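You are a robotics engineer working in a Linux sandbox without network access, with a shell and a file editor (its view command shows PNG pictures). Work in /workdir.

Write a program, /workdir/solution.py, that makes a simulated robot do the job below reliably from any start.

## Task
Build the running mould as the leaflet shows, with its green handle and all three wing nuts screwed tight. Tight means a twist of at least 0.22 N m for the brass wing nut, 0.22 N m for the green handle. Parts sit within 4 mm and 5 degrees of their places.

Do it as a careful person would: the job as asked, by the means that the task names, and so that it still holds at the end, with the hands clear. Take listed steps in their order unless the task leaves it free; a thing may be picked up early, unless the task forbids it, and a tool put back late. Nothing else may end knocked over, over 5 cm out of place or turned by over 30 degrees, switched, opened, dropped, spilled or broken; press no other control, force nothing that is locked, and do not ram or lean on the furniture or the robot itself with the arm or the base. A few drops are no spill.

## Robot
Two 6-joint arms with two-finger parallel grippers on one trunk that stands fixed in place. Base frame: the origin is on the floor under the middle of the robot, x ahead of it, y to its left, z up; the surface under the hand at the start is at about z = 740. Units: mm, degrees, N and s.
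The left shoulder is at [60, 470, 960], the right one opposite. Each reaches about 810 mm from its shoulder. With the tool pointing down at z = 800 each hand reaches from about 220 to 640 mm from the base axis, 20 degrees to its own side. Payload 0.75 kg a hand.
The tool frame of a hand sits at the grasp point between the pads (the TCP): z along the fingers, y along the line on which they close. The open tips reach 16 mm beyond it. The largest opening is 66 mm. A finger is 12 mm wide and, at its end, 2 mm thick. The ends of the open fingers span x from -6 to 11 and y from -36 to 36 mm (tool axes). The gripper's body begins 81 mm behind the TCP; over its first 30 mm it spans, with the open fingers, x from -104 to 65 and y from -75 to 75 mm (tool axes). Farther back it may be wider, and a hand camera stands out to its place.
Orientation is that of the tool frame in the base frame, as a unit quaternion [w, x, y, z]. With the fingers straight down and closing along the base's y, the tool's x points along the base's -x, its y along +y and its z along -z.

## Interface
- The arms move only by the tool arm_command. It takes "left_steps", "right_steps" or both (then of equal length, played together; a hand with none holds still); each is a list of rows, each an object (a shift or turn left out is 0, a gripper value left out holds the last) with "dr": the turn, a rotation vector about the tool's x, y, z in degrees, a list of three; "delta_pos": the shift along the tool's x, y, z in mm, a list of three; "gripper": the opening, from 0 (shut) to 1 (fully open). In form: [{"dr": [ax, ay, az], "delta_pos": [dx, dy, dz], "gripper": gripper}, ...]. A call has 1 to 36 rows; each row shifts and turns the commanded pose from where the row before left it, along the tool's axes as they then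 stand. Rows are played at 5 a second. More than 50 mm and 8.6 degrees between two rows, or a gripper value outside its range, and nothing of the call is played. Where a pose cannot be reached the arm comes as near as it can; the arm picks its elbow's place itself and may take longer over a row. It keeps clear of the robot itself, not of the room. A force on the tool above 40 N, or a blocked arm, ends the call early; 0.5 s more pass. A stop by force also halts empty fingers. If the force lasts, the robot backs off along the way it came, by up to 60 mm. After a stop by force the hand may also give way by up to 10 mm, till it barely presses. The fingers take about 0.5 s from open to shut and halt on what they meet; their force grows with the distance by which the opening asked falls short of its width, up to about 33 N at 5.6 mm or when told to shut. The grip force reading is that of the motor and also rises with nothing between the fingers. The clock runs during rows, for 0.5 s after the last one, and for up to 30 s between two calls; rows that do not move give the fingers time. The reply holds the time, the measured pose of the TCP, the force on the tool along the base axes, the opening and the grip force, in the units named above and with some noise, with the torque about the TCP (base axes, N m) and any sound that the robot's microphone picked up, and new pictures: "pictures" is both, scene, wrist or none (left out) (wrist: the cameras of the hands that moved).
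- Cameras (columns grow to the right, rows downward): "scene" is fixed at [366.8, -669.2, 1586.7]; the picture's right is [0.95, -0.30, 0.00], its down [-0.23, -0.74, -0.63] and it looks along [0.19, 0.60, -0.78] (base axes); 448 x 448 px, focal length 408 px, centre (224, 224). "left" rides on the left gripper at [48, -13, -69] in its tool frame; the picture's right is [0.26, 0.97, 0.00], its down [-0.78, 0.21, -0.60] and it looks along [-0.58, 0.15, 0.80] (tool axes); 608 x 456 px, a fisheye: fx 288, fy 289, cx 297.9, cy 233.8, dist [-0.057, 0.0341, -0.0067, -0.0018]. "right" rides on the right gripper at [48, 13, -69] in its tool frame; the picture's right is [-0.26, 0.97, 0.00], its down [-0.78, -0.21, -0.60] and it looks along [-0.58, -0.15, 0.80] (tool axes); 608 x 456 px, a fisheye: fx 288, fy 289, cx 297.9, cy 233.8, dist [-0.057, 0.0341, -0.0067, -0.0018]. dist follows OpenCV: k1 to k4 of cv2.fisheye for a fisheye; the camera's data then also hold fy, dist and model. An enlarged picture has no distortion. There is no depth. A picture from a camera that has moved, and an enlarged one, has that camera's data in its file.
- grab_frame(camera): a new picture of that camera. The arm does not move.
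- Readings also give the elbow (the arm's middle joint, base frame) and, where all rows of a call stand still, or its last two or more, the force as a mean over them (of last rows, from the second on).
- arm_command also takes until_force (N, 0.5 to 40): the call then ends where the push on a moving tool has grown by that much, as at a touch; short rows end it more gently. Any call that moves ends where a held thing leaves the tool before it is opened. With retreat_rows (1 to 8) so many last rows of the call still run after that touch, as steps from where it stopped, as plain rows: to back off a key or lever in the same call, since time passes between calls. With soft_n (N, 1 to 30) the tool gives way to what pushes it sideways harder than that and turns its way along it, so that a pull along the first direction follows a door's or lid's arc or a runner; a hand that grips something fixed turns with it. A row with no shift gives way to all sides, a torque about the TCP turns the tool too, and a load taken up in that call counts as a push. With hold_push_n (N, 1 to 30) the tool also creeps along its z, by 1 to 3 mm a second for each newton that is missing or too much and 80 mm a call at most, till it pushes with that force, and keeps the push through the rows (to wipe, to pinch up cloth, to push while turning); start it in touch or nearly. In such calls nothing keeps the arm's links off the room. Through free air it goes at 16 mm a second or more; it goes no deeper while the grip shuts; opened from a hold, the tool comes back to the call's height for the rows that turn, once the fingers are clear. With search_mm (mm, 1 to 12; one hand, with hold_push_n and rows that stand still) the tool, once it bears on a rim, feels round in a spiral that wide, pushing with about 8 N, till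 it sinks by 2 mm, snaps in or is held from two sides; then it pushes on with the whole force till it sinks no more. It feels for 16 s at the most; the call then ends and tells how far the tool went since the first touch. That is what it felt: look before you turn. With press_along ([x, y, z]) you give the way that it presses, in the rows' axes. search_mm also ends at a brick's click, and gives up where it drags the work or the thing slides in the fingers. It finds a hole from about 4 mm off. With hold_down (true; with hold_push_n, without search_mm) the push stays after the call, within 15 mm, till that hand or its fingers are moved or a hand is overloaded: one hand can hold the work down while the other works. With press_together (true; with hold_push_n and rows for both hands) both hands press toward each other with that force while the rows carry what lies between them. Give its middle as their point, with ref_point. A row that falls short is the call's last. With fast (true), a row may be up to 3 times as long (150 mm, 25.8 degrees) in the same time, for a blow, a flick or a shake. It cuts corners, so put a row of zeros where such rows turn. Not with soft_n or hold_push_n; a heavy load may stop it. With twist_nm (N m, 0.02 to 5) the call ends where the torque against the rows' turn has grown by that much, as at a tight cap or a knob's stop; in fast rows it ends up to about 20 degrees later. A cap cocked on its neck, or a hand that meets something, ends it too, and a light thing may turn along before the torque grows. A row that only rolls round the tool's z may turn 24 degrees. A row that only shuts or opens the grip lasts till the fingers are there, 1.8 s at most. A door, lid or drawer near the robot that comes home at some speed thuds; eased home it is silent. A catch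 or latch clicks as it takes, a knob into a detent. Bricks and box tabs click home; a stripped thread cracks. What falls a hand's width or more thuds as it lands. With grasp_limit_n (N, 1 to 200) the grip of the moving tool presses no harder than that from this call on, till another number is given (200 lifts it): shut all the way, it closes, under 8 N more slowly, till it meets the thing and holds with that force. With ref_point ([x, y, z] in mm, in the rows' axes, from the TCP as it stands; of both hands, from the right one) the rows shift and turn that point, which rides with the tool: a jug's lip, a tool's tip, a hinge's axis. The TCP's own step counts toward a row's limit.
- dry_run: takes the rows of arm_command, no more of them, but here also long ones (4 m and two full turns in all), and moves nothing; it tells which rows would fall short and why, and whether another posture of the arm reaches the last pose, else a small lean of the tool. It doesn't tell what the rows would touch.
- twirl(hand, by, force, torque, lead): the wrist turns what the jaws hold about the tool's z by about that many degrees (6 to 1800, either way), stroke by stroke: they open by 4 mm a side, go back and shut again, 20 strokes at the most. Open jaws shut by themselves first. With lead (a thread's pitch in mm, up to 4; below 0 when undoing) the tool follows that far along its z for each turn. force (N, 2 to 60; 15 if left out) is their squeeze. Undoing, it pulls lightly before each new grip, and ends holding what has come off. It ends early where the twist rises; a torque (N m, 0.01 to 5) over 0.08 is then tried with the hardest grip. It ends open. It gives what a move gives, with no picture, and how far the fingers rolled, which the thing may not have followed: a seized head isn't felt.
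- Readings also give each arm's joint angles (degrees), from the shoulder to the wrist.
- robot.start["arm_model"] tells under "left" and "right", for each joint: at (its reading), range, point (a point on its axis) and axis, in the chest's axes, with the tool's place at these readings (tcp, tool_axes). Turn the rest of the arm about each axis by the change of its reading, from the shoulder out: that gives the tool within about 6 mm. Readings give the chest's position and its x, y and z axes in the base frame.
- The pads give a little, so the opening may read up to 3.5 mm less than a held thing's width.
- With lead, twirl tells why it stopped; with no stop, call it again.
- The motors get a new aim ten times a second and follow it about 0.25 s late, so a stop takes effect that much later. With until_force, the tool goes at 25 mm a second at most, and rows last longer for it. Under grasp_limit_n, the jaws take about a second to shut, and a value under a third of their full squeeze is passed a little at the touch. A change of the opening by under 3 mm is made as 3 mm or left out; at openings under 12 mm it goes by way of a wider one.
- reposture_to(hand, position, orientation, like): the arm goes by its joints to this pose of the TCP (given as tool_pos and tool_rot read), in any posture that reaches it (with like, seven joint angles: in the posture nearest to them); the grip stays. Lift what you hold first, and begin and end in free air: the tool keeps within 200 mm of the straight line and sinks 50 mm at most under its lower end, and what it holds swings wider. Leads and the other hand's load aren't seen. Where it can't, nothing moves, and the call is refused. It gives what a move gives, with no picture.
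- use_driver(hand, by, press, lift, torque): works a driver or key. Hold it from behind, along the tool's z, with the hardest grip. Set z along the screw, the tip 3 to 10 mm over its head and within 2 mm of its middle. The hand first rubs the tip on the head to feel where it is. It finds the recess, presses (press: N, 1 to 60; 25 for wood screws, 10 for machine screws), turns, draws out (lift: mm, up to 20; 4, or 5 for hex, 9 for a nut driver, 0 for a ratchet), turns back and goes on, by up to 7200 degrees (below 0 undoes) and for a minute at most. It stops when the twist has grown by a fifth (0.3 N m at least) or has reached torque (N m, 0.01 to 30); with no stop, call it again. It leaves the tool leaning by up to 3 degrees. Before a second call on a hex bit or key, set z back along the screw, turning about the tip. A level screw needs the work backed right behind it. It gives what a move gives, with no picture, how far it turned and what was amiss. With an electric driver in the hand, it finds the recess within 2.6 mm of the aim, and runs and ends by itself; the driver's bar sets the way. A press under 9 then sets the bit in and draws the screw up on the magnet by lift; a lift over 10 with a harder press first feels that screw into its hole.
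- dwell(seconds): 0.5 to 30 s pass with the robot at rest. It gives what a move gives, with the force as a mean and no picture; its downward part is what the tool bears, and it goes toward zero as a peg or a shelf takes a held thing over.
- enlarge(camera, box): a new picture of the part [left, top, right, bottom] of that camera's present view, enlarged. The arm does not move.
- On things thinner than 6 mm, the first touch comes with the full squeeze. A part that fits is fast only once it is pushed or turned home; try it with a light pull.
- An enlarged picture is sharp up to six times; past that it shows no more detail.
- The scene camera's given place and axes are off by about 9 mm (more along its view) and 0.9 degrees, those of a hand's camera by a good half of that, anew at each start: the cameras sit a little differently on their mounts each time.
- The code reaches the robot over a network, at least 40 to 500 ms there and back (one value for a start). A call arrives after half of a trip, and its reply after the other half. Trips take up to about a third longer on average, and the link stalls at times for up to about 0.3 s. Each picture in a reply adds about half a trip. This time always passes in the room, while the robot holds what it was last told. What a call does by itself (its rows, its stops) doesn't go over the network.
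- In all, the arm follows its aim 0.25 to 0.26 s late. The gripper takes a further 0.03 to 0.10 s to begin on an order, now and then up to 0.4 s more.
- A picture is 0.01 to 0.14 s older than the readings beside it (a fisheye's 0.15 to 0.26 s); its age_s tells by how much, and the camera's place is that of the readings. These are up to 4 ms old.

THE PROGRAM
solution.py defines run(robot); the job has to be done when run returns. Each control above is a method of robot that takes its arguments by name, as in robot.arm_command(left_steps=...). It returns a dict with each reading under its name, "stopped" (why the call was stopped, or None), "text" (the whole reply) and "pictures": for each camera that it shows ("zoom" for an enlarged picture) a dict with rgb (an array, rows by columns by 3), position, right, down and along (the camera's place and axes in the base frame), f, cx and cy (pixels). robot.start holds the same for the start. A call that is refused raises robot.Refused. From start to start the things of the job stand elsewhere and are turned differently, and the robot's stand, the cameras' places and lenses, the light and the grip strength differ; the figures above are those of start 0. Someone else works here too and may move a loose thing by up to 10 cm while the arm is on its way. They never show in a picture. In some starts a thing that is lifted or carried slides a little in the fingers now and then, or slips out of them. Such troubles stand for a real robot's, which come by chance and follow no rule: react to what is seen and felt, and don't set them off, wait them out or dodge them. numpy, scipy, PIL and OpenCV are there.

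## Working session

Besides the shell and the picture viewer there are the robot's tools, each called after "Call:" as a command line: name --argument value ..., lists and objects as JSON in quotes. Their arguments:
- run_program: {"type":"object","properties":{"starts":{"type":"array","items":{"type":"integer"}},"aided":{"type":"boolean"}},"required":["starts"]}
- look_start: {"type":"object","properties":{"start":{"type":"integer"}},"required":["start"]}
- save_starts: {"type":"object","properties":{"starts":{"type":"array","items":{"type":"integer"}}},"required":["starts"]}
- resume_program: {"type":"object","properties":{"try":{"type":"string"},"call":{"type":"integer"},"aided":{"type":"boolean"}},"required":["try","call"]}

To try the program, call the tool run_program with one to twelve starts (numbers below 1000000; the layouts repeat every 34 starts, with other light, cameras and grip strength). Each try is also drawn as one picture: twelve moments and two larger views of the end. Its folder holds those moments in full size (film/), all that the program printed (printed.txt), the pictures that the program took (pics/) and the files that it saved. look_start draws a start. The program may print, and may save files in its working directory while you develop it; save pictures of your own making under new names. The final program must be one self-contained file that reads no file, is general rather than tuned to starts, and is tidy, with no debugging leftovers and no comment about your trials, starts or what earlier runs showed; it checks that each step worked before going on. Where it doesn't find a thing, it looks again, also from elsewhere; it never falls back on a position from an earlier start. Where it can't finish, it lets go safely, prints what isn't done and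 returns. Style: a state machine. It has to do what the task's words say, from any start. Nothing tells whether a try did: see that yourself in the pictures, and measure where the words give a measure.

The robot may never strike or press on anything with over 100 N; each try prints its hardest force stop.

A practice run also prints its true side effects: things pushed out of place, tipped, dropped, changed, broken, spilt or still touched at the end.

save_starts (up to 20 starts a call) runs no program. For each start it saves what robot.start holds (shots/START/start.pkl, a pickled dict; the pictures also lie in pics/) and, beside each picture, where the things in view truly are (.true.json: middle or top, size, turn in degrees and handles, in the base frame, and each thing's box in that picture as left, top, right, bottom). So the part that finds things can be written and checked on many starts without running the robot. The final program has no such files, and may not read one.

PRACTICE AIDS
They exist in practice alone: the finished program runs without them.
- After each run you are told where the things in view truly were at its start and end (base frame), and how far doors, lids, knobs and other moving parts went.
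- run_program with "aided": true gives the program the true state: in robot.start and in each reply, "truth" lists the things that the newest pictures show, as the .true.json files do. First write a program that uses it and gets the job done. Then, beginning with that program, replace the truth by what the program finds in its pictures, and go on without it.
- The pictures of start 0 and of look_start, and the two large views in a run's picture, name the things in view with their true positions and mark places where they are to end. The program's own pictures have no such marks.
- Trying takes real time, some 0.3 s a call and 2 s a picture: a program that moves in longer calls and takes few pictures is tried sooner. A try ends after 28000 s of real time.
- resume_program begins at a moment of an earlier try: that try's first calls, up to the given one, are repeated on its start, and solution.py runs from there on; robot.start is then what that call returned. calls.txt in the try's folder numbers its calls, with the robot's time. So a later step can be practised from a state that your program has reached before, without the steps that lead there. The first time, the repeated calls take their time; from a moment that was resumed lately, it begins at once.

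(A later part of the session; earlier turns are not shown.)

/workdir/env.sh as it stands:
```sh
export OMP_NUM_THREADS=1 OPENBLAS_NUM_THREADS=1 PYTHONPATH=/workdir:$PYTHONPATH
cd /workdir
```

```bash
. /workdir/env.sh; cd /workdir; cat src/p9_*.py
```

```text
# ---------------------------------------------------------------- building the mould

FEELERS = np.vstack([np.zeros((2, 3)), circle(0.9, 5)[[0, 2, 4, 1, 3]], circle(1.7, 5)[[1, 3, 0, 2, 4]], circle(2.5, 4)[[1, 3, 0, 2]]])
SWINGS = (0, 0, 1, -1, 0, 2, -2, 1, -1, 0, 3, -3, 0, 0, 0, 0)
TIPPED = 4.0
RIDGE = np.mgrid[-9:10:18, 60:151:10, 73:74].reshape(3, -1).T
Gate = collections.namedtuple('Gate', 'height points lean', defaults=[np.zeros(3)])


def gates(state, flipped):
    """The heights above its seat at which these points of a part may catch, and the way to lean it past."""
    far = (-89 if flipped else 89) * X
    return {State.STOCK: [Gate(61, [[0, 0, 18]]), Gate(21.5, [[0, 25, 18]])],
            State.TEMPLATE: [Gate(32.7, [[0, 132, 70]]), Gate(14, [[0, 20, 56]], -X), Gate(8.9, [[0, 0, 70]])],
            State.LOW_BRACE: [Gate(30.7, [far]), Gate(19, [-far])], State.HIGH_BRACE: [Gate(19, [far, -far])]}[state]


def feelers(gate, pivot):
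    """Small moves with which a part feels its way past a gate; it swings about the pivot once that sits on a stud."""
    points = np.array(gate.points)
    if pivot is None:
        return [shifted(turned(np.eye(4), rz(0.4 * swing), points.mean(0)), off) for off, swing in zip(FEELERS, SWINGS)]
    return [shifted(turned(np.eye(4), rz(np.degrees(swing / norm((points[0] - pivot)[:2]))), pivot), (1 + index % 3) * gate.lean)
            for index, swing in enumerate(SWINGS[:12])]


class Builder(Handler):
    """Puts the parts on the slipper's studs."""

    @property
    def slipper(self):
        return self.named('slipper')[0]

    def stud(self, name):
        return apply(levelled(self.named(STUDS[name].part)[0].T, BENCH), STUDS[name].top)

    def seats(self, state):
        """Where the part of a step belongs, as the mould now stands."""
        part, stud, nominal = PLACES[state]
        if part == 'template':
            return levelled(self.named('stock')[0].T, BENCH)[None]
        if part == 'brace':
            return brace_seats(self.stud(stud), self.stud('stock'), BENCH + nominal[0, 2, 3])
        if part in SCREWS:
            return seats(self.stud(stud)[:2], BENCH + nominal[0, 2, 3], ANY_WAY)
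        return levelled(self.slipper.T, BENCH) @ nominal

    def mount(self, body, T):
        body.T = T
        body.mount(self.slipper)

    def track(self, views, aloft=False, extra=None):
        """Fits the slipper and what is mounted on it to new pictures, if these show enough of it; extra things are fitted along."""
        slipper, before, extra = self.slipper, levelled(self.slipper.T, BENCH), extra or {}
        riders = {body: body.seat for body in self.bodies if body.base is slipper}
        loose = {body: slack([0.4, 0.4, 0.2], [0.2, 0.2, 1], pivot=body.T[:3, 3] - body.centre) for body in riders}
        loose[slipper] = slack([4, 4, 4], [2, 2, 3]) if aloft else slack([4, 4, 0.3], [0.2, 0.2, 3])
        origins = {thing: thing.seat for thing in extra}

        def reset(T, seats):
            slipper.T = T
            for thing, seat in seats.items():
                thing.seat = seat

        def attempt(T):
            reset(T, riders | origins)
            scores = fit(views, loose | extra, self.others(*loose, *extra))
            scores = np.array([scores[body] for body in loose])
            return scores.prod(1).sum() / (scores[:, 1].sum() + 5), scores[:, 1].sum()

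        score, count = attempt(before)
        if count < 40:
            trace(self, 'track: too little', count)
            return reset(before, riders)
        if score < 0.6:
            pivot = views[0].arm.tool(views[0].q)[:3, 3]
            starts = [shifted(turned(before, rz(yaw), pivot), by) for yaw in (0, -4, 4) for by in [0, *circle(5, 5)]]
            starts += [turned(before, rz(yaw), pivot) for yaw in range(-8, -41, -5)]
            score, count = attempt(max(starts, key=lambda T: attempt(T)[0] + 0.03 * (T is starts[0])))
        if score < SEEN:
            reset(before, riders | origins)
            raise Lost(slipper, 'is not where it was')
        swinging = [body for body in self.named('stock') + self.named('template') if body in riders]
        braced = all(brace in riders for brace in self.named('brace'))
        if swinging and not braced and max(view.sees(apply(swinging[-1].T, RIDGE), self.bodies).mean() for view in views) > 0.4:
            riders.update({body: seats(CENTRE_STUD, 0, [np.clip(azimuth(swinging[-1].seat[:3, 0]), -2, 2)])[0] for body in swinging})
        trace(self, 'track', score, int(count), difference(slipper.T, before)[[0, 1, 2, 5]], *[f'stock yaw {azimuth(s[:3, 0]):.2f}' for b, s in riders.items() if b.name == 'stock'], *[difference(t.T, s) for t, s in origins.items()])
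        reset(slipper.T, riders)

    def watch(self, arm, quiet=False):
        """Looks where the load and the mould are. An observing camera is aligned with the arm's own by what both of them see."""
        self.quiet = quiet
        views = self.glance(arm)
        if len(views) == 1:
            self.track(views)
        else:
            self.track(views, extra={arm.load: grip_slack(arm), views[1]: slack(0.7, 0.15)})
            arm.carry(arm.load, inv(arm.tool()) @ arm.load.T)
        self.quiet = False
        return views

    def observe(self, arm, seat):
        """Has the other hand watch from the side, as the load hides the mould from its own hand's camera."""
        way = arm.postures(np.array([shifted(seat, rise * Z) @ inv(arm.hold) for rise in (0, 40)]))
        other, target = self.other(arm), arm.load.at(shifted(seat, 20 * Z))
        cost, goal = self.vantage(other, target, (190, 240, 300), (22, 35, 48), shunned=way[np.isfinite(way).all(1)], blind=seat[:3, 0])
        if np.isfinite(cost):
            self.go(other, goal)
            self.play(other, [other.aim] * 2)
            arm.observed = True
        trace(self, 'observer', cost, apply(inv(target.T), other.camera()[:3, 3]) - target.shape.centre)

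    def height(self, body, T, points):
        """How far the highest of these points of a body lies above its place at T."""
        return (apply(body.T, points) - apply(T, points))[:, 2].max()

    def feed(self, arm, goal, points, floor, step=2.5):
        """Lowers the load in short steps till these points of it are down to floor above their goal.

        It ends early where the load stands on something or tips in the fingers. Returns the height that is left.
        """
        stalls, left, hold = 0, self.height(arm.load, goal(), points), arm.hold
        while left > floor and stalls < 2 and gap(hold, arm.hold)[1] < TIPPED:
            down = 3.5 if stalls else np.clip((left - floor) / 1.5, 2.5, step)
            self.follow(arm, [self.posture(arm, shifted(goal(), (left - down) * Z) @ inv(arm.hold))], 0.1)
            self.watch(arm, True)
            before, left = left, self.height(arm.load, goal(), points)
            stalls = stalls + 1 if before - left < 1 else 0
            trace(self, 'feed', *(apply(inv(goal()) @ arm.load.T, points) - points).round(1), f'tip {gap(hold, arm.hold)[1]:.1f}')
        return left

    def lower(self, arm, state, way):
        """Lets the load down over its studs, this way round.

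        The template starts aside and leans a little till it is nearly home, so that its plate misses the stock.
        """
        body, passes, met = arm.load, gates(state, way), np.zeros((0, 3))
        first, plate = passes[0].height, state is State.TEMPLATE

        def home():
            return self.seats(state)[way]

        def seat(aside=0.0):
            return home() @ turned(pose(None, aside * X), ry(-2.0 * plate), 70 * Z)

        def above(height, aside=0.0):
            return shifted(seat(aside), height * Z) @ inv(arm.hold)

        self.reach(arm, home() @ pose(None, OVERHEAD[body.name]) @ inv(arm.hold))
        self.watch(arm)
        if state is not State.STOCK:
            self.observe(arm, home())
            self.watch(arm)
        if plate:
            self.line(arm, above(OVERHEAD[body.name][2], 4))
            self.feed(arm, lambda: seat(4), passes[0].points, first + 14, 10)
        self.place(arm, above(first + 8), speed=30)
        self.watch(arm)
        for gate in passes:
            moves, met = feelers(gate, met[0] if len(met) else None), np.vstack([met, gate.points])
            self.feed(arm, lambda: seat() @ moves[0], met, gate.height + 5, 5)
            for move in moves:
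                if self.feed(arm, lambda: seat() @ move, met, gate.height - 4) < gate.height - 3:
                    break
                self.line(arm, above(gate.height + 3), 20)
                self.watch(arm)
            else:
                raise Setback(f'the {body.name} does not go over its studs')
        if self.feed(arm, home, met, -3, 4) > 3.5:
            raise Setback(f'the {body.name} does not go home')
        self.let_go(arm)
        self.mount(body, home())
        self.watch(arm)

    def overview(self, count):
        """So many pictures of the whole mould from different sides."""
        views = self.look_round(self.slipper.at(self.slipper.T @ pose(None, 50 * Y + 20 * Z)), count, 250)
        self.track(views)
        return views

    @property
    def skew(self):
        """By how many degrees the stock was last seen to stand askew in the slipper."""
        return azimuth(self.named('stock')[0].seat[:3, 0])


# ---------------------------------------------------------------- screwing

PITCH, ROLL, WIDE, PULL, HOLD = 1.25, 160.0, 56.0, 7.0, 16.0
SEATED, BITING, FIRM, TIGHT = 0.07, 0.27, 0.46, 0.66
SQUARE, STOCK_FOOT, BESIDE, WALK = 0.3, 155.0, 45.0, 3.0
Twist = collections.namedtuple('Twist', 'push short behind idle deeper opening sweep strokes hard')
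TWISTS = dict(nut=Twist(3, -9, 80, 39, 2, 22, 110, 1, 18), handle=Twist(12, 0.7, 0, 0, 12, 0, 140, 5, 8))


def askew(hold):
    """Whether a screw has tipped in the fingers; across them it would go on tipping."""
    return np.degrees(norm(hold[:2, 2] * [1, 1.5])) > TIPPED


def tight(twists):
    """Whether these readings of the wrist show a tight screw; they hold its friction and are noisy."""
    return max(twists) > TIGHT or max(map(min, twists, twists[1:])) > FIRM


class Screwer(Builder):
    """Turns the handle and the wing nuts on; the other hand holds the mould down for the last twist."""

    def upright(self, arm, point, roll):
        """A pose for the load upright at a point, with the wrist rolled about so far clockwise."""
        outward = (point - arm.shoulder) * [1, 1, 0]
        T = frame(-Z, np.cross(Z, outward), point) @ pose(rz(roll)) @ arm.hold
        return pose(levelled(T, 0)[:3, :3], point)

    def roll(self, arm, by, rate=100.0, **options):
        """Turns only the wrist, clockwise by so many degrees, at so many a second."""
        count = max(int(np.ceil(abs(by) / rate * 5)), 1)
        aims = [arm.aim + np.eye(6)[5] * arm.side * by * share for share in np.linspace(0, 1, count + 1)[1:]]
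        self.play(arm, aims + aims[-1:], **options)

    def on_stud(self, body, stud):
        return pose(levelled(body.T, 0)[:3, :3], [*self.stud(stud)[:2], body.T[2, 3]])

    def holds(self, arm, stud):
        """Pulls lightly at the load; tells whether the stud comes along with it."""
        start = arm.tool()
        self.line(arm, shifted(start, PULL * Z), 20)
        self.track(self.glance(arm), True)
        apart = arm.load.T[2, 3] - apply(self.named(STUDS[stud].part)[0].T, STUDS[stud].top)[2]
        trace(self, 'pull', apart, arm.tool()[2, 3] - start[2, 3], self.slipper.T[2, 3] - BENCH, rvec(self.slipper.T)[:2])
        self.line(arm, start, 15)
        self.watch(arm)
        return apart < 0.5

    def present(self, state, body):
        """Holds a screw above its stud; returns the arm.

        If it has tipped in the fingers, it is gripped anew, where possible after standing it on the mould beside the stud.
        """
        stud = PLACES[state].stud
        for _ in range(6):
            arm = self.bring(body, self.seats(state)).arm
            self.reach(arm, self.upright(arm, self.stud(stud) + 25 * Z, -ROLL) @ inv(arm.hold))
            self.watch(arm)
            if not askew(arm.hold):
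                return arm
            arm.grasp.final = False
            along = unit((self.stud('high' if stud == 'stock' else 'stock') - self.stud(stud)) * [1, 1, 0])
            beside = self.upright(arm, self.seats(state)[0, :3, 3] + BESIDE * along, -ROLL / 2)
            if strain(arm, beside @ inv(arm.hold)) + upright_strain(arm, beside[None, :3, 3] + 30 * Z)[0] < 12:
                self.put(arm, beside)
        raise Lost(body, 'does not stay upright in the fingers')

    def start_thread(self, state, body):
        """Sets a screw on its stud, turns it till its thread has taken, and opens the fingers."""
        stud, foot, arm = PLACES[state].stud, np.zeros((1, 3)), None

        def at(height, roll, off=0):
            return self.upright(arm, self.stud(stud) + off + height * Z, roll)

        def winding(height, first, last, off):
            return [self.posture(arm, at(height, roll, off) @ inv(arm.hold)) for roll in np.linspace(first, last, 17)[1:]]

        def takes(rest, path):
            try:
                arm.push = TWISTS[body.name].push
                self.follow(arm, path, relax=False)
                self.lean(arm, 0)
                self.watch(arm)
                trace(self, 'thread', rest, self.height(body, at(0, ROLL), foot), arm.q[5], arm.width)
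                return self.height(body, at(0, ROLL), foot) < min(rest - 0.7, -2.1) or self.holds(arm, stud)
            except Setback as setback:
                if arm.side * arm.q[5] < 60 - ROLL or not arm.load:
                    raise
                arm.load = None
                raise Lost(body, f'was left on its stud: {setback}') from setback

        for off in FEELERS[:8]:
            if arm is None or askew(arm.hold):
                arm = self.present(state, body)
            self.place(arm, at(5, -ROLL, off) @ inv(arm.hold), 1.0, 30)
            self.watch(arm)
            rest = self.feed(arm, lambda: at(0, -ROLL, off), foot, -4)
            if rest < 0.1 and norm((body.T[:3, 3] - self.stud(stud))[:2]) < 2:
                if takes(rest, winding(rest - 3.5, -ROLL, ROLL, off)):
                    self.grip(arm, WIDE)
                    arm.load = None
                    return self.mount(body, self.on_stud(body, stud))
                self.follow(arm, winding(1, ROLL, -ROLL, off))
            self.line(arm, shifted(arm.tool(), (7 - rest) * Z), 20)
            self.watch(arm)
        raise Setback(f'the thread of the {body.name} does not take')

    def sight(self, arm, body, stud):
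        """Sees how far a screw on its stud has turned and sunk. Where the mould seems to stand off it, the screw is believed."""
        views, known = self.watch(arm), self.others(body)
        starts = [self.on_stud(body, stud) @ pose(rz(yaw)) for yaw in range(0, 180, 20 if body.name == 'nut' else 180)]
        before = body.T
        score = best_fit(views, body, known, starts, slack([0.5, 0.5, 1.5], [0.5, 0.5, 15]))
        if score < 0.55:
            twin = body.at(body.T)
            wider = best_fit(views, twin, known, [shifted(T, by) for T in starts for by in circle(2.5, 5)], slack([2, 2, 1.5], [0.5, 0.5, 15]))
            off = (twin.T[:3, 3] - self.stud(stud)) * [1, 1, 0]
            trace(self, 'wider', score, wider, off)
            if wider > max(score + 0.1, SEEN) and norm(off) < 5:
                self.slipper.T = shifted(self.slipper.T, off)
                score, body.T = wider, twin.T
        trace(self, 'sight', body.name, score, 'height', body.T[2, 3] - self.stud(stud)[2], 'yaw', azimuth(body.seat[:3, 0]), difference(body.T, before)[[0, 1, 2, 5]])
        if score < SEEN:
            body.mount(None)
            raise Lost(body, 'is not on its stud')
        self.mount(body, self.on_stud(body, stud))

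    def stances(self, arm, body, stud, behind, sweep):
        """Tool poses round a screw with the fingers so far behind its wings, from which the wrist can sweep on."""
        T = self.on_stud(body, stud)
        tools = np.array([T @ pose(rz(behind + yaw)) @ GRASPS[body.name][0].T for yaw in range(0, 360, 180 if body.name == 'nut' else 15)])
        rolls = arm.side * arm.postures(tools)[:, 5]
        return [tools[i] for i in np.argsort(rolls) if -ROLL - 6 < rolls[i] < ROLL + 6 - sweep]

    def hover(self, arm, T):
        """Brings the open fingers above a tool pose at a screw."""
        self.back_off(arm)
        self.grip(arm, WIDE)
        self.reach(arm, shifted(T, RISE * Z))

    def straddle(self, arm, body, stud, T):
        """Stands the open fingers round a screw in this pose, corrected by a look at the screw."""
        stance = inv(body.T) @ T

        def tool():
            options = [body.T @ pose(rz(yaw)) @ stance for yaw in (0, 180)]
            return min(options, key=lambda option: gap(option, T)[1])

        if arm.tool()[2, 3] > T[2, 3] + 15:
            self.sight(arm, body, stud)
            self.line(arm, tool(), 35)
        else:
            self.roll(arm, arm.side * (self.posture(arm, T)[5] - arm.q[5]))
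        self.sight(arm, body, stud)
        if self.settle(arm, tool(), 0.9, 4) > 4:
            raise Setback(f'the fingers do not get round the {body.name}')

    def clasp(self, body, stud, liking):
        """Grips a screw on its stud in the stance that is most to this liking; returns the arm."""
        arm = min(self.arms, key=lambda arm: upright_strain(arm, body.centre[None] + 15 * Z)[0] + ramp(norm(arm.tool()[:3, 3] - body.centre), 50, 100))
        stances = self.stances(arm, body, stud, 0, 0)
        if not stances:
            raise Lost(self.slipper, 'is out of reach')
        T = max(stances, key=liking) if liking else stances[0]
        if arm.adrift or gap(arm.tool(), T)[0] > 10:
            self.hover(arm, T)
        self.straddle(arm, body, stud, T)
        self.grip(arm, 0)
        return arm

    def release(self, arm, body, start, idle=0.0):
        """Lets go of a screw that has turned with the wrist from this angle on, but for an idle way."""
        rolled = arm.side * (arm.q[5] - start) - idle
        trace(self, 'stroke', start, rolled, arm.twist, arm.width)
        self.mount(body, shifted(body.T @ pose(rz(-rolled)), -rolled / 360 * PITCH * Z))
        if arm.push:
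            self.lean(arm, 0)
        self.grip(arm, WIDE)

    def run_down(self, body, stud, seat):
        """Turns a nut down till it meets its seat at this height, the handle till just short of it.

        The hand bears down meanwhile, so that the thread does not lift the mould.
        """
        floor = seat + TWISTS[body.name].short
        for _ in range(14):
            if body.T[2, 3] < floor + 0.15:
                return
            arm, stopped = self.clasp(body, stud, None), False
            self.lean(arm, TWISTS[body.name].push)
            start, height = arm.q[5], body.T[2, 3]
            try:
                self.roll(arm, np.clip((height - floor) / PITCH * 360, 0, ROLL - arm.side * start), 45 if height < seat + 2.3 else 100, twist_nm=SEATED)
            except Stopped as stop:
                stopped = True
                if 'torque' not in str(stop):
                    raise
            self.release(arm, body, start)
            if stopped:
                self.back_off(arm)
                self.sight(arm, body, stud)
                if body.T[2, 3] < seat + 1.2:
                    return
        raise Setback(f'the {body.name} does not come down on its seat')

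    def square(self, handle):
        """Shifts the mould by its loose handle, so that the stock swings square on its far foot; the braces need that."""
        arm = self.clasp(handle, 'centre', lambda T: -T[:3, 0] @ self.slipper.T[:3, 1])
        for _ in range(5):
            self.watch(arm)
            if abs(self.skew) < SQUARE:
                break
            self.line(arm, shifted(arm.tool(), -np.radians(self.skew) * STOCK_FOOT * self.slipper.T[:3, 0]), 15)
        self.grip(arm, WIDE)

    def prop(self, state, worker, postures):
        """The cost and the pose with which the other hand best holds the mould, clear of the worker's postures."""
        arm, tools, best = self.other(worker), levelled(self.slipper.T, BENCH) @ props(state), (np.inf, None)
        for cost, T in sorted(zip(strain(arm, tools, True), tools), key=lambda option: option[0]):
            for back in (0, RISE):
                above = backed(shifted(T, 12 * Z), back, True)
                q, hand = arm.postures(above), [arm.hand(above, 0)]
                free = room(arm, q, hand, self.bodies) if cost < best[0] and np.isfinite(q).all() else 0
                apart = min(arm_gap(arm, q, hand, worker, posture) for posture in postures) if free > 4 else 0
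                cost += ramp(free, 11, 4) + ramp(apart, 40, 15) if apart > 15 else np.inf
            best = min(best, (cost, T), key=lambda option: option[0])
        return best

    def hold_down(self, arm, T):
        self.grip(arm, 0)
        self.go(arm, self.posture(arm, backed(shifted(T, 12 * Z), RISE, True)))
        self.press(arm, T, HOLD)

    def team(self, state, body):
        """The cost, the arm and the pose for the last twist of a screw, and the pose in which the other hand holds the mould."""
        twist, stud, options = TWISTS[body.name], PLACES[state].stud, []
        for arm in self.arms:
            for T in self.stances(arm, body, stud, twist.behind, twist.sweep)[::1 if body.name == 'nut' else 4]:
                T = shifted(T, -twist.deeper * Z)
                swept = arm.postures(np.array([T @ pose(rz(roll)) for roll in np.linspace(0, twist.sweep, 4)] + [shifted(T, RISE * Z)]))
                cost = upright_strain(arm, T[None, :3, 3])[0]
                if np.isfinite(swept).all() and all(cost + 0.5 < option[0] for option in options):
                    holding, prop = self.prop(state, arm, swept)
                    options.append((cost + holding, arm, T, prop))
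        return min(options, key=lambda option: option[0], default=(np.inf, None, None, None))

    def wrench(self, state, body, undo=False):
        """Twists a screw on, or slackens it, while the mould is held; tells whether it is tight.

        The handle is turned deep in the grip, till the fingers slip at the most; a nut by the sides of its wings.
        """
        twist, stud, (cost, arm, T, prop) = TWISTS[body.name], PLACES[state].stud, self.team(state, body)
        if not np.isfinite(cost):
            raise Setback('no hand can hold the mould')
        T, twists = T @ pose(rz(twist.sweep * undo)), [0.0, 0.0]

        def spent():
            return twists[-1] > TIGHT or sum(reading > BITING for reading in twists) >= twist.hard

        self.hover(arm, T)
        self.hold_down(self.other(arm), prop)
        for _ in range(2 if undo else twist.strokes):
            self.straddle(arm, body, stud, T)
            self.grip(arm, twist.opening)
            self.lean(arm, twist.push * (not twist.opening))
            start, place = arm.q[5], arm.tool()[:2, 3]
            while not spent() and abs(arm.q[5] - start) < twist.sweep - 8 and norm(arm.tool()[:2, 3] - place) < WALK:
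                if not self.other(arm).push:
                    self.lean(self.other(arm), HOLD)
                self.roll(arm, -22 if undo else 4 if arm.twist > BITING else 10, 25)
                twists.append(arm.twist)
                trace(self, 'twist', arm.side * (arm.q[5] - start), arm.twist, arm.width)
            trace(self, 'walked', arm.tool()[:2, 3] - place)
            self.release(arm, body, start, twist.idle)
            if spent() or tight(twists):
                break
        self.sight(arm, body, stud)
        self.back_off(arm)
        self.back_off(self.other(arm))
        return tight(twists)

    def tighten(self, state, body):
        if not any(self.wrench(state, body) for _ in range(6)):
            raise Setback(f'the {body.name} does not get tight')
```

```bash
. /workdir/env.sh; cd /workdir; cat src/p9z_job.py; cat tr.sh tw.sh t_h.py
```

```text
# ---------------------------------------------------------------- the job

THINGS = dict(leaflet=1, stock=1, slipper=1, brace=2, template=1, rest=1, handle=1, nut=3)
PATIENCE, AWKWARD, ASKEW = 8, 4.5, 0.8


class Job(Screwer):
    """The state machine: a state for each step of the leaflet, and one that deals with setbacks."""

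    def __init__(self, robot):
        super().__init__(robot)
        self.site = self.trouble = None
        self.parts, self.finished, self.setbacks = {}, set(), collections.Counter()

    def run(self):
        handlers = {State.SURVEY: self.look_about, State.PREPARE: self.prepare, State.SLIPPER: self.set_slipper,
                    State.CHECK: self.check, State.RECOVER: self.recover, State.GIVE_UP: self.give_up}
        handlers.update({state: functools.partial(self.screw_on if place.part in SCREWS else self.put_on, state)
                         for state, place in PLACES.items() if place.stud})
        state = self.pending()
        while state is not State.DONE:
            try:
                trace(self, '==', state.name)
                state = handlers[state]()
            except Exception as trouble:
                print(f'{state.name}: {trouble}')
                trace(self, blame(trouble))
                self.trouble = trouble
                self.setbacks[self.pending()] += 1
                if state is State.GIVE_UP:
                    return
                state = State.RECOVER if self.setbacks[self.pending()] < PATIENCE else State.GIVE_UP

    def pending(self):
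        return next(state for state in State if state not in self.finished)

    def finish(self, state):
        self.finished.add(state)
        return self.pending()

    def part(self, state):
        """The part for a step: of like parts, the one in a hand, or else by the shortest ways."""
        if state in self.parts and self.parts[state].base:
            return self.parts[state]
        name = PLACES[state].part
        steps = [s for s, place in PLACES.items() if place.part == name and not (s in self.parts and self.parts[s].base)]
        loose, held = [body for body in self.named(name) if not body.base], [arm.load for arm in self.arms]

        def cost(order):
            ways = [norm(body.centre - (self.site @ PLACES[s].seats[0])[:3, 3]) ** 2 for s, body in zip(steps, order)]
            return order[0] not in held, sum(ways)

        self.parts.update(zip(steps, min(itertools.permutations(loose), key=cost)))
        return self.parts[state]

    def look_about(self):
        """Calibrates the arms and finds all things; what is missing is sought again from other postures."""
        self.bodies, views = [], self.survey(10.0 * bool(self.setbacks))
        if not calibrate(self.arms, views):
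            raise Setback('the pictures of the bench do not agree')
        self.bench = bench_outline(views)
        for again in (False, True):
            for name, count in THINGS.items():
                if len(self.named(name)) < count:
                    self.bodies += find(views, name, LEAFLET_AREA if name == 'leaflet' else WORK_AREA, self.bench, self.bodies,
                                        count - len(self.named(name)))
            missing = [name for name, count in THINGS.items() if len(self.named(name)) < count]
            trace(self, *[f'{b.name[:4]} {b.score:.2f}' for b in self.bodies], missing)
            if missing and not again:
                views += self.survey(10.0)
        if set(missing) - {'leaflet'}:
            raise Setback(f'not found: {", ".join(missing)}')
        return self.finish(State.SURVEY)

    def prepare(self):
        """Chooses where to build, and clears that site."""
        if self.site is None:
            self.site = self.best_site()
            trace(self, 'site', self.site[:2, 3], azimuth(self.site[:3, 0]), gap(self.site, self.slipper.T))
        self.make_room(False)
        return self.finish(State.PREPARE)

    def best_site(self):
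        """The site that does best in a rehearsal, of those that look about as good at first sight."""
        options = []
        for site, rough in zip(*sites(self, self.slipper)):
            if all(rough + 16 < cost for cost, _ in options):
                options.append((rough + self.rehearse(site), site))
                trace(self, 'site?', site[:2, 3], azimuth(site[:3, 0]), rough, options[-1][0] - rough)
        return min(options, key=lambda option: option[0])[1]

    def rehearse(self, site):
        """What it would cost to bring the large parts to a site and to tighten the screws there."""
        stage, cost, mould = copy.copy(self), 0.0, ghosts(site)
        fixtures = [body for body in self.bodies if body.name not in GRASPS]
        gone = [body for body in self.others(*fixtures) if min(separation(body, ghost) for ghost in mould[:2]) < ELBOW_ROOM]
        for index, (state, place) in enumerate(PLACES.items()):
            if place.part in SCREWS:
                stage.bodies, screw = fixtures + mould[:index + 1], mould[index]
                cost += min(2 * max(stage.team(state, screw.at(screw.T @ pose(rz(yaw))))[0] for yaw in (0, 60, 120)), 2 * DEAD_END)
            elif place.part != 'brace':
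                body = self.named(place.part)[0]
                cost += min(Plan(self, body, site @ place.seats, 0.0, mould[:index], gone=gone).total, DEAD_END)
                gone.append(body)
        return cost

    def make_room(self, foresee):
        """Puts aside the parts that lie on the site and, with foresight, those that the mould would bar the way to."""
        self.reserved = ghosts(self.site)
        states = [state for state, place in PLACES.items() if place.stud and state not in self.finished]
        for state in states * 2:
            body, standing = self.part(state), ghosts(self.site, state)
            task, held = (body, self.site @ PLACES[state].seats, 0.0, standing), any(arm.load is body for arm in self.arms)
            if body.base:
                continue
            if foresee and not held and not self.failures[body] and picking_cost(self, body, self.others(body)) > AWKWARD and best_slide(self, body):
                self.slide(body)
            move = held or min(separation(body, ghost) for ghost in standing[:2]) < ELBOW_ROOM - 6
            if foresee and not move:
                gone = [self.part(earlier) for earlier in states[:states.index(state)]]
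                move = Plan(self, *task, aside=True).total + 0.7 < min(Plan(self, *task, gone=gone).total, DEAD_END)
            if move:
                self.put_aside(*task)

    def put_aside(self, body, goals, costs, standing):
        step = self.bring(body, goals, costs, standing, True)
        self.put(step.arm, step.T)

    def set_slipper(self):
        if (np.array(gap(self.site, self.slipper.T)) > (12, 5)).any():
            step = self.bring(self.slipper, [self.site])
            self.put(step.arm, step.T)
        self.site = levelled(self.slipper.T, BENCH)
        self.make_room(True)
        return self.finish(State.SLIPPER)

    def put_on(self, state):
        body = self.part(state)
        if not body.base:
            step = self.bring(body, self.seats(state))
            self.lower(step.arm, state, int(np.argmin([gap(seat, step.T)[1] for seat in self.seats(state)])))
        return self.finish(state)

    def screw_on(self, state):
        body, stud = self.part(state), PLACES[state].stud
        if not body.base:
            self.start_thread(state, body)
        self.run_down(body, stud, self.seats(state)[0, 2, 3])
        if state is State.HANDLE:
            self.clamp(body)
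        else:
            self.tighten(state, body)
        return self.finish(state)

    def clamp(self, handle):
        """Tightens the handle, and does so anew if it has clamped the stock askew."""
        for attempt in range(4):
            if attempt:
                self.wrench(State.HANDLE, handle, undo=True)
            self.square(handle)
            self.tighten(State.HANDLE, handle)
            self.overview(2)
            if abs(self.skew) < ASKEW + 0.1 * attempt:
                return

    def check(self):
        """Looks the mould over from several sides and takes the hands away."""
        views = self.overview(3)
        for state, body in self.parts.items():
            twin = body.at(body.T)
            score = refine(views, twin, self.others(body), loose=slack(2, 2))
            trace(self, state.name, score, difference(twin.T, body.T))
            if score < SEEN or norm(twin.centre - body.centre) > 4:
                print(f'The {state.name.lower().replace("_", " ")} was not seen in its place at the end.')
        for arm in self.arms:
            self.park(arm)
        print('All steps are done.')
        return State.DONE

    def free_hands(self, anyhow):
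        for arm in self.arms:
            if arm.load and arm.width < 0.5 * arm.grasp.width:
                self.dropped(arm)
            if not arm.load and arm.width > 3 and self.clearance(arm, arm.q) < 15:
                self.grip(arm, arm.width + 16)
        for arm in sorted(self.arms, key=lambda arm: bool(arm.load)):
            self.back_off(arm)
        for arm in self.arms:
            if arm.load:
                self.unload(arm, anyhow)

    def try_place(self, views, body):
        """Mounts a lost part if the views show it in its place or on its stud."""
        state = self.pending()
        if self.parts.get(state) is not body or body.base:
            return
        self.track(nearest_views(views, self.slipper, self.others(self.slipper), 4))
        places, screw = self.seats(state), body.name in SCREWS
        twin = body.at(shifted(places[0], 3 * screw * Z))
        known = self.others(body)
        score = best_fit(nearest_views(views, twin, known, 4), twin, known, shifted(places, 3 * screw * Z), slack([1, 1, 3], [1, 1, 15]))
        off = twin.T[:3, 3] - places[0, :3, 3]
        trace(self, 'in place?', score, off)
        if score > 0.5 and norm(off[:2]) < 3 and off[2] < (7.5 if screw else 2.5):
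            self.mount(body, twin.T)

    def recover(self):
        """Frees the hands and looks again where everything is."""
        count, lost = self.setbacks[self.pending()], getattr(self.trouble, 'body', None)
        self.free_hands(count > 2)
        if State.SURVEY in self.finished:
            views, loose = self.survey(10.0 * (count > 1)), self.others(*(arm.load for arm in self.arms))
            if lost in loose:
                views += self.look_round(lost, 3, 200 + lost.shape.radius)
                self.review(views, [self.slipper])
                self.try_place(views, lost)
            if lost in self.review(views, loose):
                raise Lost(lost, 'is nowhere to be seen')
        return self.pending()

    def give_up(self):
        """Says what is not done, puts down what is held and takes the hands away."""
        print('Not done:', ', '.join(state.name.lower().replace('_', ' ') for state in PLACES if state not in self.finished))
        try:
            self.free_hands(True)
        finally:
            for arm in self.arms:
                self.park(arm)
        return State.DONE


def run(robot):
    Job(robot).run()
# tr.sh RUN FROM TO [exclude-regex]
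awk -v a=$2 -v b=$3 '{n=substr($1,2)+0} n>=a && n<=b' runs/$1/trace.txt | grep -Ev "${4:-@@@}" | sed 's/  */ /g; s/\[0\. 0\. 0\.\]//; s/\[ /[/g' | cut -c1-${W:-170}
bash tr.sh $1 $2 $3 "${4:-track|inspect|feed|confirm}" | cut -c1-150 | awk '/twist/{printf "%s/%s ",$3,$4;next}{print}'
"""python t_h.py RUN a b holder : holder and mould during twisting"""
from lib import *
L=dv.load(sys.argv[1],False); h=sys.argv[4]; w='left' if h=='right' else 'right'
for n in range(int(sys.argv[2]),int(sys.argv[3])+1):
    d=L[n]
    if d['_name']!='arm_command': continue
    print(n,[k[0] for k in d['_kw'] if 'steps' in k][0],np.array(d[h+'_tool_pos']),d[h+'_force'],'Mz',d[w+'_wrist_torque'][2],'Fz',d[w+'_force'][2],[(t['centre'],t['yaw'],t.get('tilt')) for t in d.get('truth') or [] if 'slipper' in t['name']][:1])
```

```bash
. /workdir/env.sh; cd /workdir; cat src/p8_handling.py
```

```text
# ---------------------------------------------------------------- handling the parts

SEEN = 0.36
NEAR = 14.0
DRAG = 8.0


class Stuck(Setback):
    """No hand can get at a part."""

    def __init__(self, body):
        super().__init__(f'there is no free way to move the {body.name}')
        self.body = body


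def levelled(T, z):
    return pose(rz(azimuth(T[:3, 0])), [T[0, 3], T[1, 3], z])


def grip_slack(arm):
    return slack([3, 1, 3], [2, 6, 2], arm.tool()[:3, :3], arm.tool()[:3, 3] - arm.load.centre)


def best_fit(views, body, known, starts, loose, reaches=(8, 4, 2)):
    """Fits the body from each of these poses, leaves it at the best and returns its score."""
    twins = [body.at(T) for T in starts]
    scores = [refine(views, twin, known, reaches, loose) for twin in twins]
    best = int(np.argmax(np.array(scores) + 0.01 * (np.arange(len(scores)) == 0)))
    body.T = twins[best].T
    return scores[best]


class Handler(Rig):
    """Looks for the parts, picks them up, passes them on and puts them down."""

    def glance(self, arm):
        """Pictures from the arm at rest, and from the other if that observes its load; they tell how the load sits in the fingers."""
        self.play(arm, [arm.aim])
        views = [self.view(each) for each in (arm, self.other(arm))[:2 if arm.load and arm.observed else 1]]
        if arm.load:
            self.inspect(arm, views)
        return views

    def inspect(self, arm, views):
        body, tool = arm.load, arm.tool()
        if arm.width < 0.5 * arm.grasp.width:
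            raise self.dropped(arm)
        loose, known = grip_slack(arm), self.others(body)
        seeming, slides = shifted(arm.hold, arm.illusion), [pose(None, by * X) for by in (0, -3, 3)]
        score = best_fit(views, body, known, [tool @ slide @ seeming for slide in slides], loose)
        if score < 0.85 * arm.sureness:
            slides = [pose(ry(tip), x * X + z * Z) for tip, x, z in itertools.product((0, -9, 9), (0, -6, 6), (0, -4, 4))]
            score = best_fit(views, body, known, [body.T] + [tool @ slide @ seeming for slide in slides], loose)
        if score < SEEN:
            swings = [turned(seeming, ry(swing), PAD_X * X + 12 * Z) for swing in range(-150, 151, 12)]
            score = best_fit(views, body, known, [body.T] + [tool @ swing for swing in swings], loose)
        trace(self, 'inspect', body.name, f'{score:.2f}', difference(inv(tool) @ body.T, seeming), arm.width, arm.illusion)
        arm.sureness = score
        arm.carry(body, shifted(inv(tool) @ body.T, -arm.illusion) if score > 0.7 * SEEN else arm.hold)

    def confirm(self, views, body):
        """Fits a part that lies on the bench to new pictures."""
        before, known = body.T, self.others(body)
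        score = best_fit(views, body, known, [before] + rolled(body), None)
        if score < 0.55:
            shifts = [shifted(before, by) for by in circle(4, 6)] + [shifted(before, by) for by in circle(9, 10)]
            score = best_fit(views, body, known, [body.T] + shifts, None)
        trace(self, 'confirm', body.name, f'{score:.2f}', difference(body.T, before))
        if score < SEEN:
            body.T = before
            raise Lost(body, 'is not where it was')

    def vantage(self, arm, body, distances, heights=(45, 60, 80), taken=(), shunned=(), blind=np.zeros(3)):
        """A posture from which the arm's camera sees a body well.

        It looks neither as the taken views do nor along the blind direction, and keeps clear of these postures of the other arm.
        """
        cameras, other = [], self.other(arm)
        for distance, bearing, height, roll in itertools.product(distances, range(0, 360, 30), heights, range(0, 360, 30)):
            back = rz(bearing) @ ry(-height) @ X
            if all(angle_between(back, view.centre - body.centre) > 30 for view in taken):
                cameras.append(frame(-back, rz(roll) @ X, body.centre + distance * back) @ pose(rx(-12)))
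        cameras = np.array(cameras)
        tools = cameras @ inv(arm.eye())
        postures = arm.postures(tools)
        cost = strain(arm, tools) + np.nan_to_num(np.abs(postures - arm.q) @ [1, 1, 1, 0.5, 0.5, 0.3]) / 150
        sights = cameras[:, :3, 3] - body.centre
        cost += norm(sights) / 50 + 3 * ramp(np.abs(unit(sights) @ blind), 0.55, 0.9)
        points, found = apply(body.T, probes(body.name)[0][:40]), []
        for index in np.argsort(cost)[:np.isfinite(cost).sum()]:
            q, hand = postures[index], arm.hand(tools[index])
            if len(found) < 30 and self.clearance(arm, q) > 25 and all(arm_gap(arm, q, [hand], other, theirs) > 30 for theirs in shunned):
                view = View(arm.picture, cameras[index], [arm.hand(hand.T, whole=False), other.hand()])
                found.append((cost[index] + 4 * (1 - view.sees(points, self.others(body, other.load)).mean()), q))
        return min(found, key=lambda f: f[0], default=(np.inf, None))

    def look_round(self, body, count, distance):
        """Pictures of a body's place from several sides, taken by empty hands."""
        views = []
        for _ in range(count):
            options = [(*self.vantage(arm, body, [distance], taken=views), arm) for arm in self.arms if not arm.load]
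            cost, goal, arm = min(options, key=lambda option: option[0], default=(np.inf, None, None))
            if np.isfinite(cost):
                self.go(arm, goal)
                views += self.glance(arm)
        return views

    def review(self, views, bodies):
        """Fits these bodies to new views, and searches them for those that are not where they were; returns the missing."""
        doubts, missing = {}, []
        for body in bodies:
            twin, known = body.at(body.T), self.others(body)
            near = nearest_views(views, twin, known, 6) if body.base is None else []
            score = refine(near, twin, known) if near else 1.0
            body.T = twin.T if score > SEEN else body.T
            if score < 0.55:
                doubts[body] = score
        for body, score in list(doubts.items()):
            known = self.others(*doubts, *(other for other in self.bodies if other.base is body))
            found = find(views, body.name, LEAFLET_AREA if body.name == 'leaflet' else WORK_AREA, self.bench, known)
            if not found and score < SEEN and body.name in GRASPS:
                found = find_tumbled(views, body.name, self.bench, known)
            trace(self, 'doubt', body.name, score, *[x for f in found for x in (f.score, difference(f.T, body.T))])
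            if found and found[0].score > score:
                body.T = found[0].T
            elif score < SEEN:
                missing.append(body)
            del doubts[body]
        return missing

    def park(self, arm):
        self.other(arm).observed = False
        self.back_off(arm)
        self.go(arm, PARK)

    def reach(self, arm, T):
        """Takes the tool to a pose by a free way; the other arm makes room."""
        self.park(self.other(arm))
        self.go(arm, self.posture(arm, T))

    def place(self, arm, T, within=1.2, speed=60.0):
        self.line(arm, T, speed)
        return self.settle(arm, T, within, 3)

    def withdraw(self, arm, T):
        """Takes the tool straight away to a pose, or upwards as best it can."""
        if np.isfinite(arm.postures(T)).all():
            self.line(arm, T)
        else:
            self.follow(arm, [arm.raised(arm.q, RISE)], 0.2)

    def back_off(self, arm):
        """Takes a hand away from what it is near: a load upwards, empty fingers by the freest way."""
        def freedom(way):
            postures = arm.postures(np.array([shifted(arm.tool(), by * way) for by in (8, 20, 35)]))
            return sum(self.clearance(arm, q) if np.isfinite(q).all() else -FAR for q in postures)

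        if arm.push:
            arm.push = 0.0
            self.line(arm, shifted(arm.tool(), 12 * Z), 20)
        for _ in range(3):
            if self.clearance(arm, arm.q) < 15:
                way = Z if arm.load else max((Z, -way_in(arm.tool()), -arm.tool()[:3, 2]), key=freedom)
                self.withdraw(arm, shifted(arm.tool(), 35 * way))

    def lean(self, arm, force):
        """Bears down with this force on what the hand touches or grips."""
        way, aims = bool(force) * np.clip((self.posture(arm, shifted(arm.tool(), -8 * Z)) - arm.q) / 0.2, -1, 1), []
        for arm.push in np.linspace(arm.push, force, 5):
            aims.append(arm.aim_for(arm.q, way))
        self.play(arm, aims + aims[-1:])

    def press(self, arm, T, force):
        """Brings shut fingertips down on what they touch at T, and keeps them pressed on it."""
        self.place(arm, shifted(T, 10 * Z), 2.5)
        self.line(arm, shifted(T, -Z), 20)
        self.lean(arm, force)
        trace(self, 'pressing', difference(arm.tool(), T)[:3], angle_between(T[:3, 2], -Z))
        if arm.tool()[2, 3] < T[2, 3] - 4:
            raise Setback('the fingertips have missed what they were to press on')

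    def take(self, arm, body, grasp):
        """Closes the fingers on a part that they stand round."""
        self.grip(arm, 0)
        if not -4.5 < arm.width - grasp.width < 4:
            width = arm.width
            self.grip(arm, grasp.opening)
            raise Lost(body, f'was not gripped as meant: the fingers closed to {width:.0f} mm')
        seen, meant = inv(arm.tool()) @ body.T, inv(grasp.T)
        tip = rvec(seen[:3, :3] @ meant[:3, :3].T)[1]
        slide = apply(seen @ grasp.T, np.zeros(3)) * [1, 0, 1]
        arm.grasp, arm.sureness, arm.illusion, arm.observed = grasp, 0.55, np.zeros(3), False
        arm.carry(body, pose(ry(tip), slide) @ meant)

    def gauge(self, arm):
        """Learns how far the camera misjudges a narrow load, while that still stands where it is known to be."""
        known = arm.hold
        self.glance(arm)
        arm.illusion = (arm.hold @ inv(known))[:3, 3] * [1, 0, 1]
        arm.carry(arm.load, shifted(arm.hold, -arm.illusion))

    def pick(self, arm, body, grasp):
        """Lifts a part, unless a close look shows that it does not lie right for this grasp."""
        self.grip(arm, grasp.opening)
        for back, move in ((RISE, self.reach), (NEAR, self.place)):
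            move(arm, backed(body.T @ grasp.T, back))
            self.confirm(self.glance(arm), body)
            if abs((body.T @ grasp.T)[2, 1]) > grasp.slant + 0.05 or lowest(arm.hand(body.T @ grasp.T, grasp.opening)) < -2:
                return self.back_off(arm)
        self.failures[body, grasp] += 1
        self.line(arm, body.T @ grasp.T, 30)
        if self.settle(arm, body.T @ grasp.T, 0.8, 3) > 4:
            raise Lost(body, 'could not be reached: the fingers met something')
        self.take(arm, body, grasp)
        self.failures[body, grasp] -= 1
        if body.name == 'stock':
            self.gauge(arm)
        start, T = arm.tool(), body.T
        self.withdraw(arm, shifted(start, RISE * Z))
        self.glance(arm)
        if arm.sureness < SEEN or gap(arm.hold, inv(grasp.T))[1] > 25:
            self.line(arm, shifted(start, 3 * Z), 30)
            self.let_go(arm)
            body.T, self.failures[body, grasp] = T, self.failures[body, grasp] + 1
            raise Lost(body, 'did not hang in the fingers as meant')
        self.back_off(arm)

    def let_go(self, arm, aloft=False):
        self.grip(arm, arm.grasp.opening)
        arm.load = None
        self.withdraw(arm, backed(arm.tool(), RISE, aloft))

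    def put(self, arm, T):
        body = arm.load
        self.reach(arm, shifted(T, RISE * Z) @ inv(arm.hold))
        self.glance(arm)
        self.place(arm, shifted(T, 6 * Z) @ inv(arm.hold))
        self.line(arm, shifted(T, -Z) @ inv(arm.hold), 15)
        self.let_go(arm)
        body.T = T
        self.confirm(self.glance(arm), body)

    def unload(self, arm, anyhow):
        """Puts a load down where it can be taken again; if need be, lets go of it as it is held, just above the bench."""
        body = arm.load
        steps = Plan(self, body, [body.T], np.inf, aside=True).steps
        if len(steps) == 1:
            return self.put(arm, steps[0].T)
        poses, costs = set_downs(self, body, [body.T[:3, :3]])
        tools = poses @ inv(arm.hold)
        tools = shifted(tools, max(0, 3 - lowest(arm.hand(tools[0], arm.grasp.opening))) * Z)
        for T in tools[np.argsort(costs + strain(arm, tools))[:300 * anyhow]]:
            if tightness(arm, T, arm.grasp.opening, self.others(body)) < 1:
                return self.put(arm, T @ arm.hold)

    def hand_over(self, giver, T, taker, grasp):
        body, views = giver.load, []
        self.reach(giver, T @ inv(giver.hold))
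        self.glance(giver)
        self.grip(taker, grasp.opening)
        self.go(taker, self.posture(taker, backed(body.T @ grasp.T, RISE, True)))
        for back, slides in ((RISE, itertools.product((0, -6, 6), (0, -5, 5, -10, 10))), (NEAR, [(0, 0)])):
            self.place(taker, backed(body.T @ grasp.T, back, True))
            views += self.glance(taker)
            before, starts = body.T, [giver.tool() @ shifted(giver.hold, [x, 0, z]) for x, z in slides]
            score = best_fit(views, body, self.others(body), starts, slack(3, 4))
            trace(self, 'taker sees', score, difference(inv(giver.tool()) @ body.T, giver.hold))
            giver.hold = inv(giver.tool()) @ (body.T if score > SEEN else before)
        self.failures[body, grasp] += 1
        self.place(taker, body.T @ grasp.T, 1.0, 30)
        self.take(taker, body, grasp)
        self.failures[body, grasp] -= 1
        self.let_go(giver, True)
        self.glance(taker)

    def slide(self, body):
        """With shut fingertips, slides a part that no grasp gets at along the bench."""
        way = best_slide(self, body)
        if not way:
            raise Stuck(body)
        (arm, T, by, pressing), before = way, body.centre
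        trace(self, 'slide', body.name, arm.name, by, angle_between(T[:3, 2], -Z), pressing)
        self.reach(arm, backed(T, RISE))
        self.confirm(self.glance(arm), body)
        self.grip(arm, 0)
        self.failures[body] += 1
        T = shifted(T, (body.centre - before) * [1, 1, 0])
        if pressing:
            self.press(arm, T, DRAG)
            self.line(arm, shifted(arm.tool(), by), 40)
        else:
            self.place(arm, backed(T, NEAR))
            self.place(arm, T, speed=30)
            self.line(arm, shifted(T, by + 8 * unit(by)), 40)
            self.line(arm, shifted(T, by))
        trace(self, 'slid', difference(arm.tool(), shifted(T, by))[:3])
        body.T = shifted(body.T, by)
        self.back_off(arm)
        self.grip(arm, OPEN)
        if self.review(self.look_round(body, 2, 200 + body.shape.radius), [body]):
            raise Lost(body, 'has not slid as meant')

    def bring(self, body, goals, costs=0.0, ghosts=(), aside=False):
        """Moves a part till a hand holds it ready for the last step of its plan; returns that step."""
        for _ in range(10):
            steps = Plan(self, body, goals, costs, ghosts, aside).steps
            trace(self, body.name, show(steps))
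            if not steps and any(arm.load is body for arm in self.arms):
                raise Stuck(body)
            if not steps:
                self.slide(body)
                continue
            step = steps[0]
            if len(steps) == 1:
                return step
            if step.kind == START:
                body.T = step.T
                self.pick(step.arm, body, step.grasp)
            elif step.kind == DOWN:
                self.put(step.arm, step.T)
            else:
                self.hand_over(step.arm, step.T, steps[1].arm, steps[1].grasp)
        raise Setback(f'the {body.name} does not get to its place')
```

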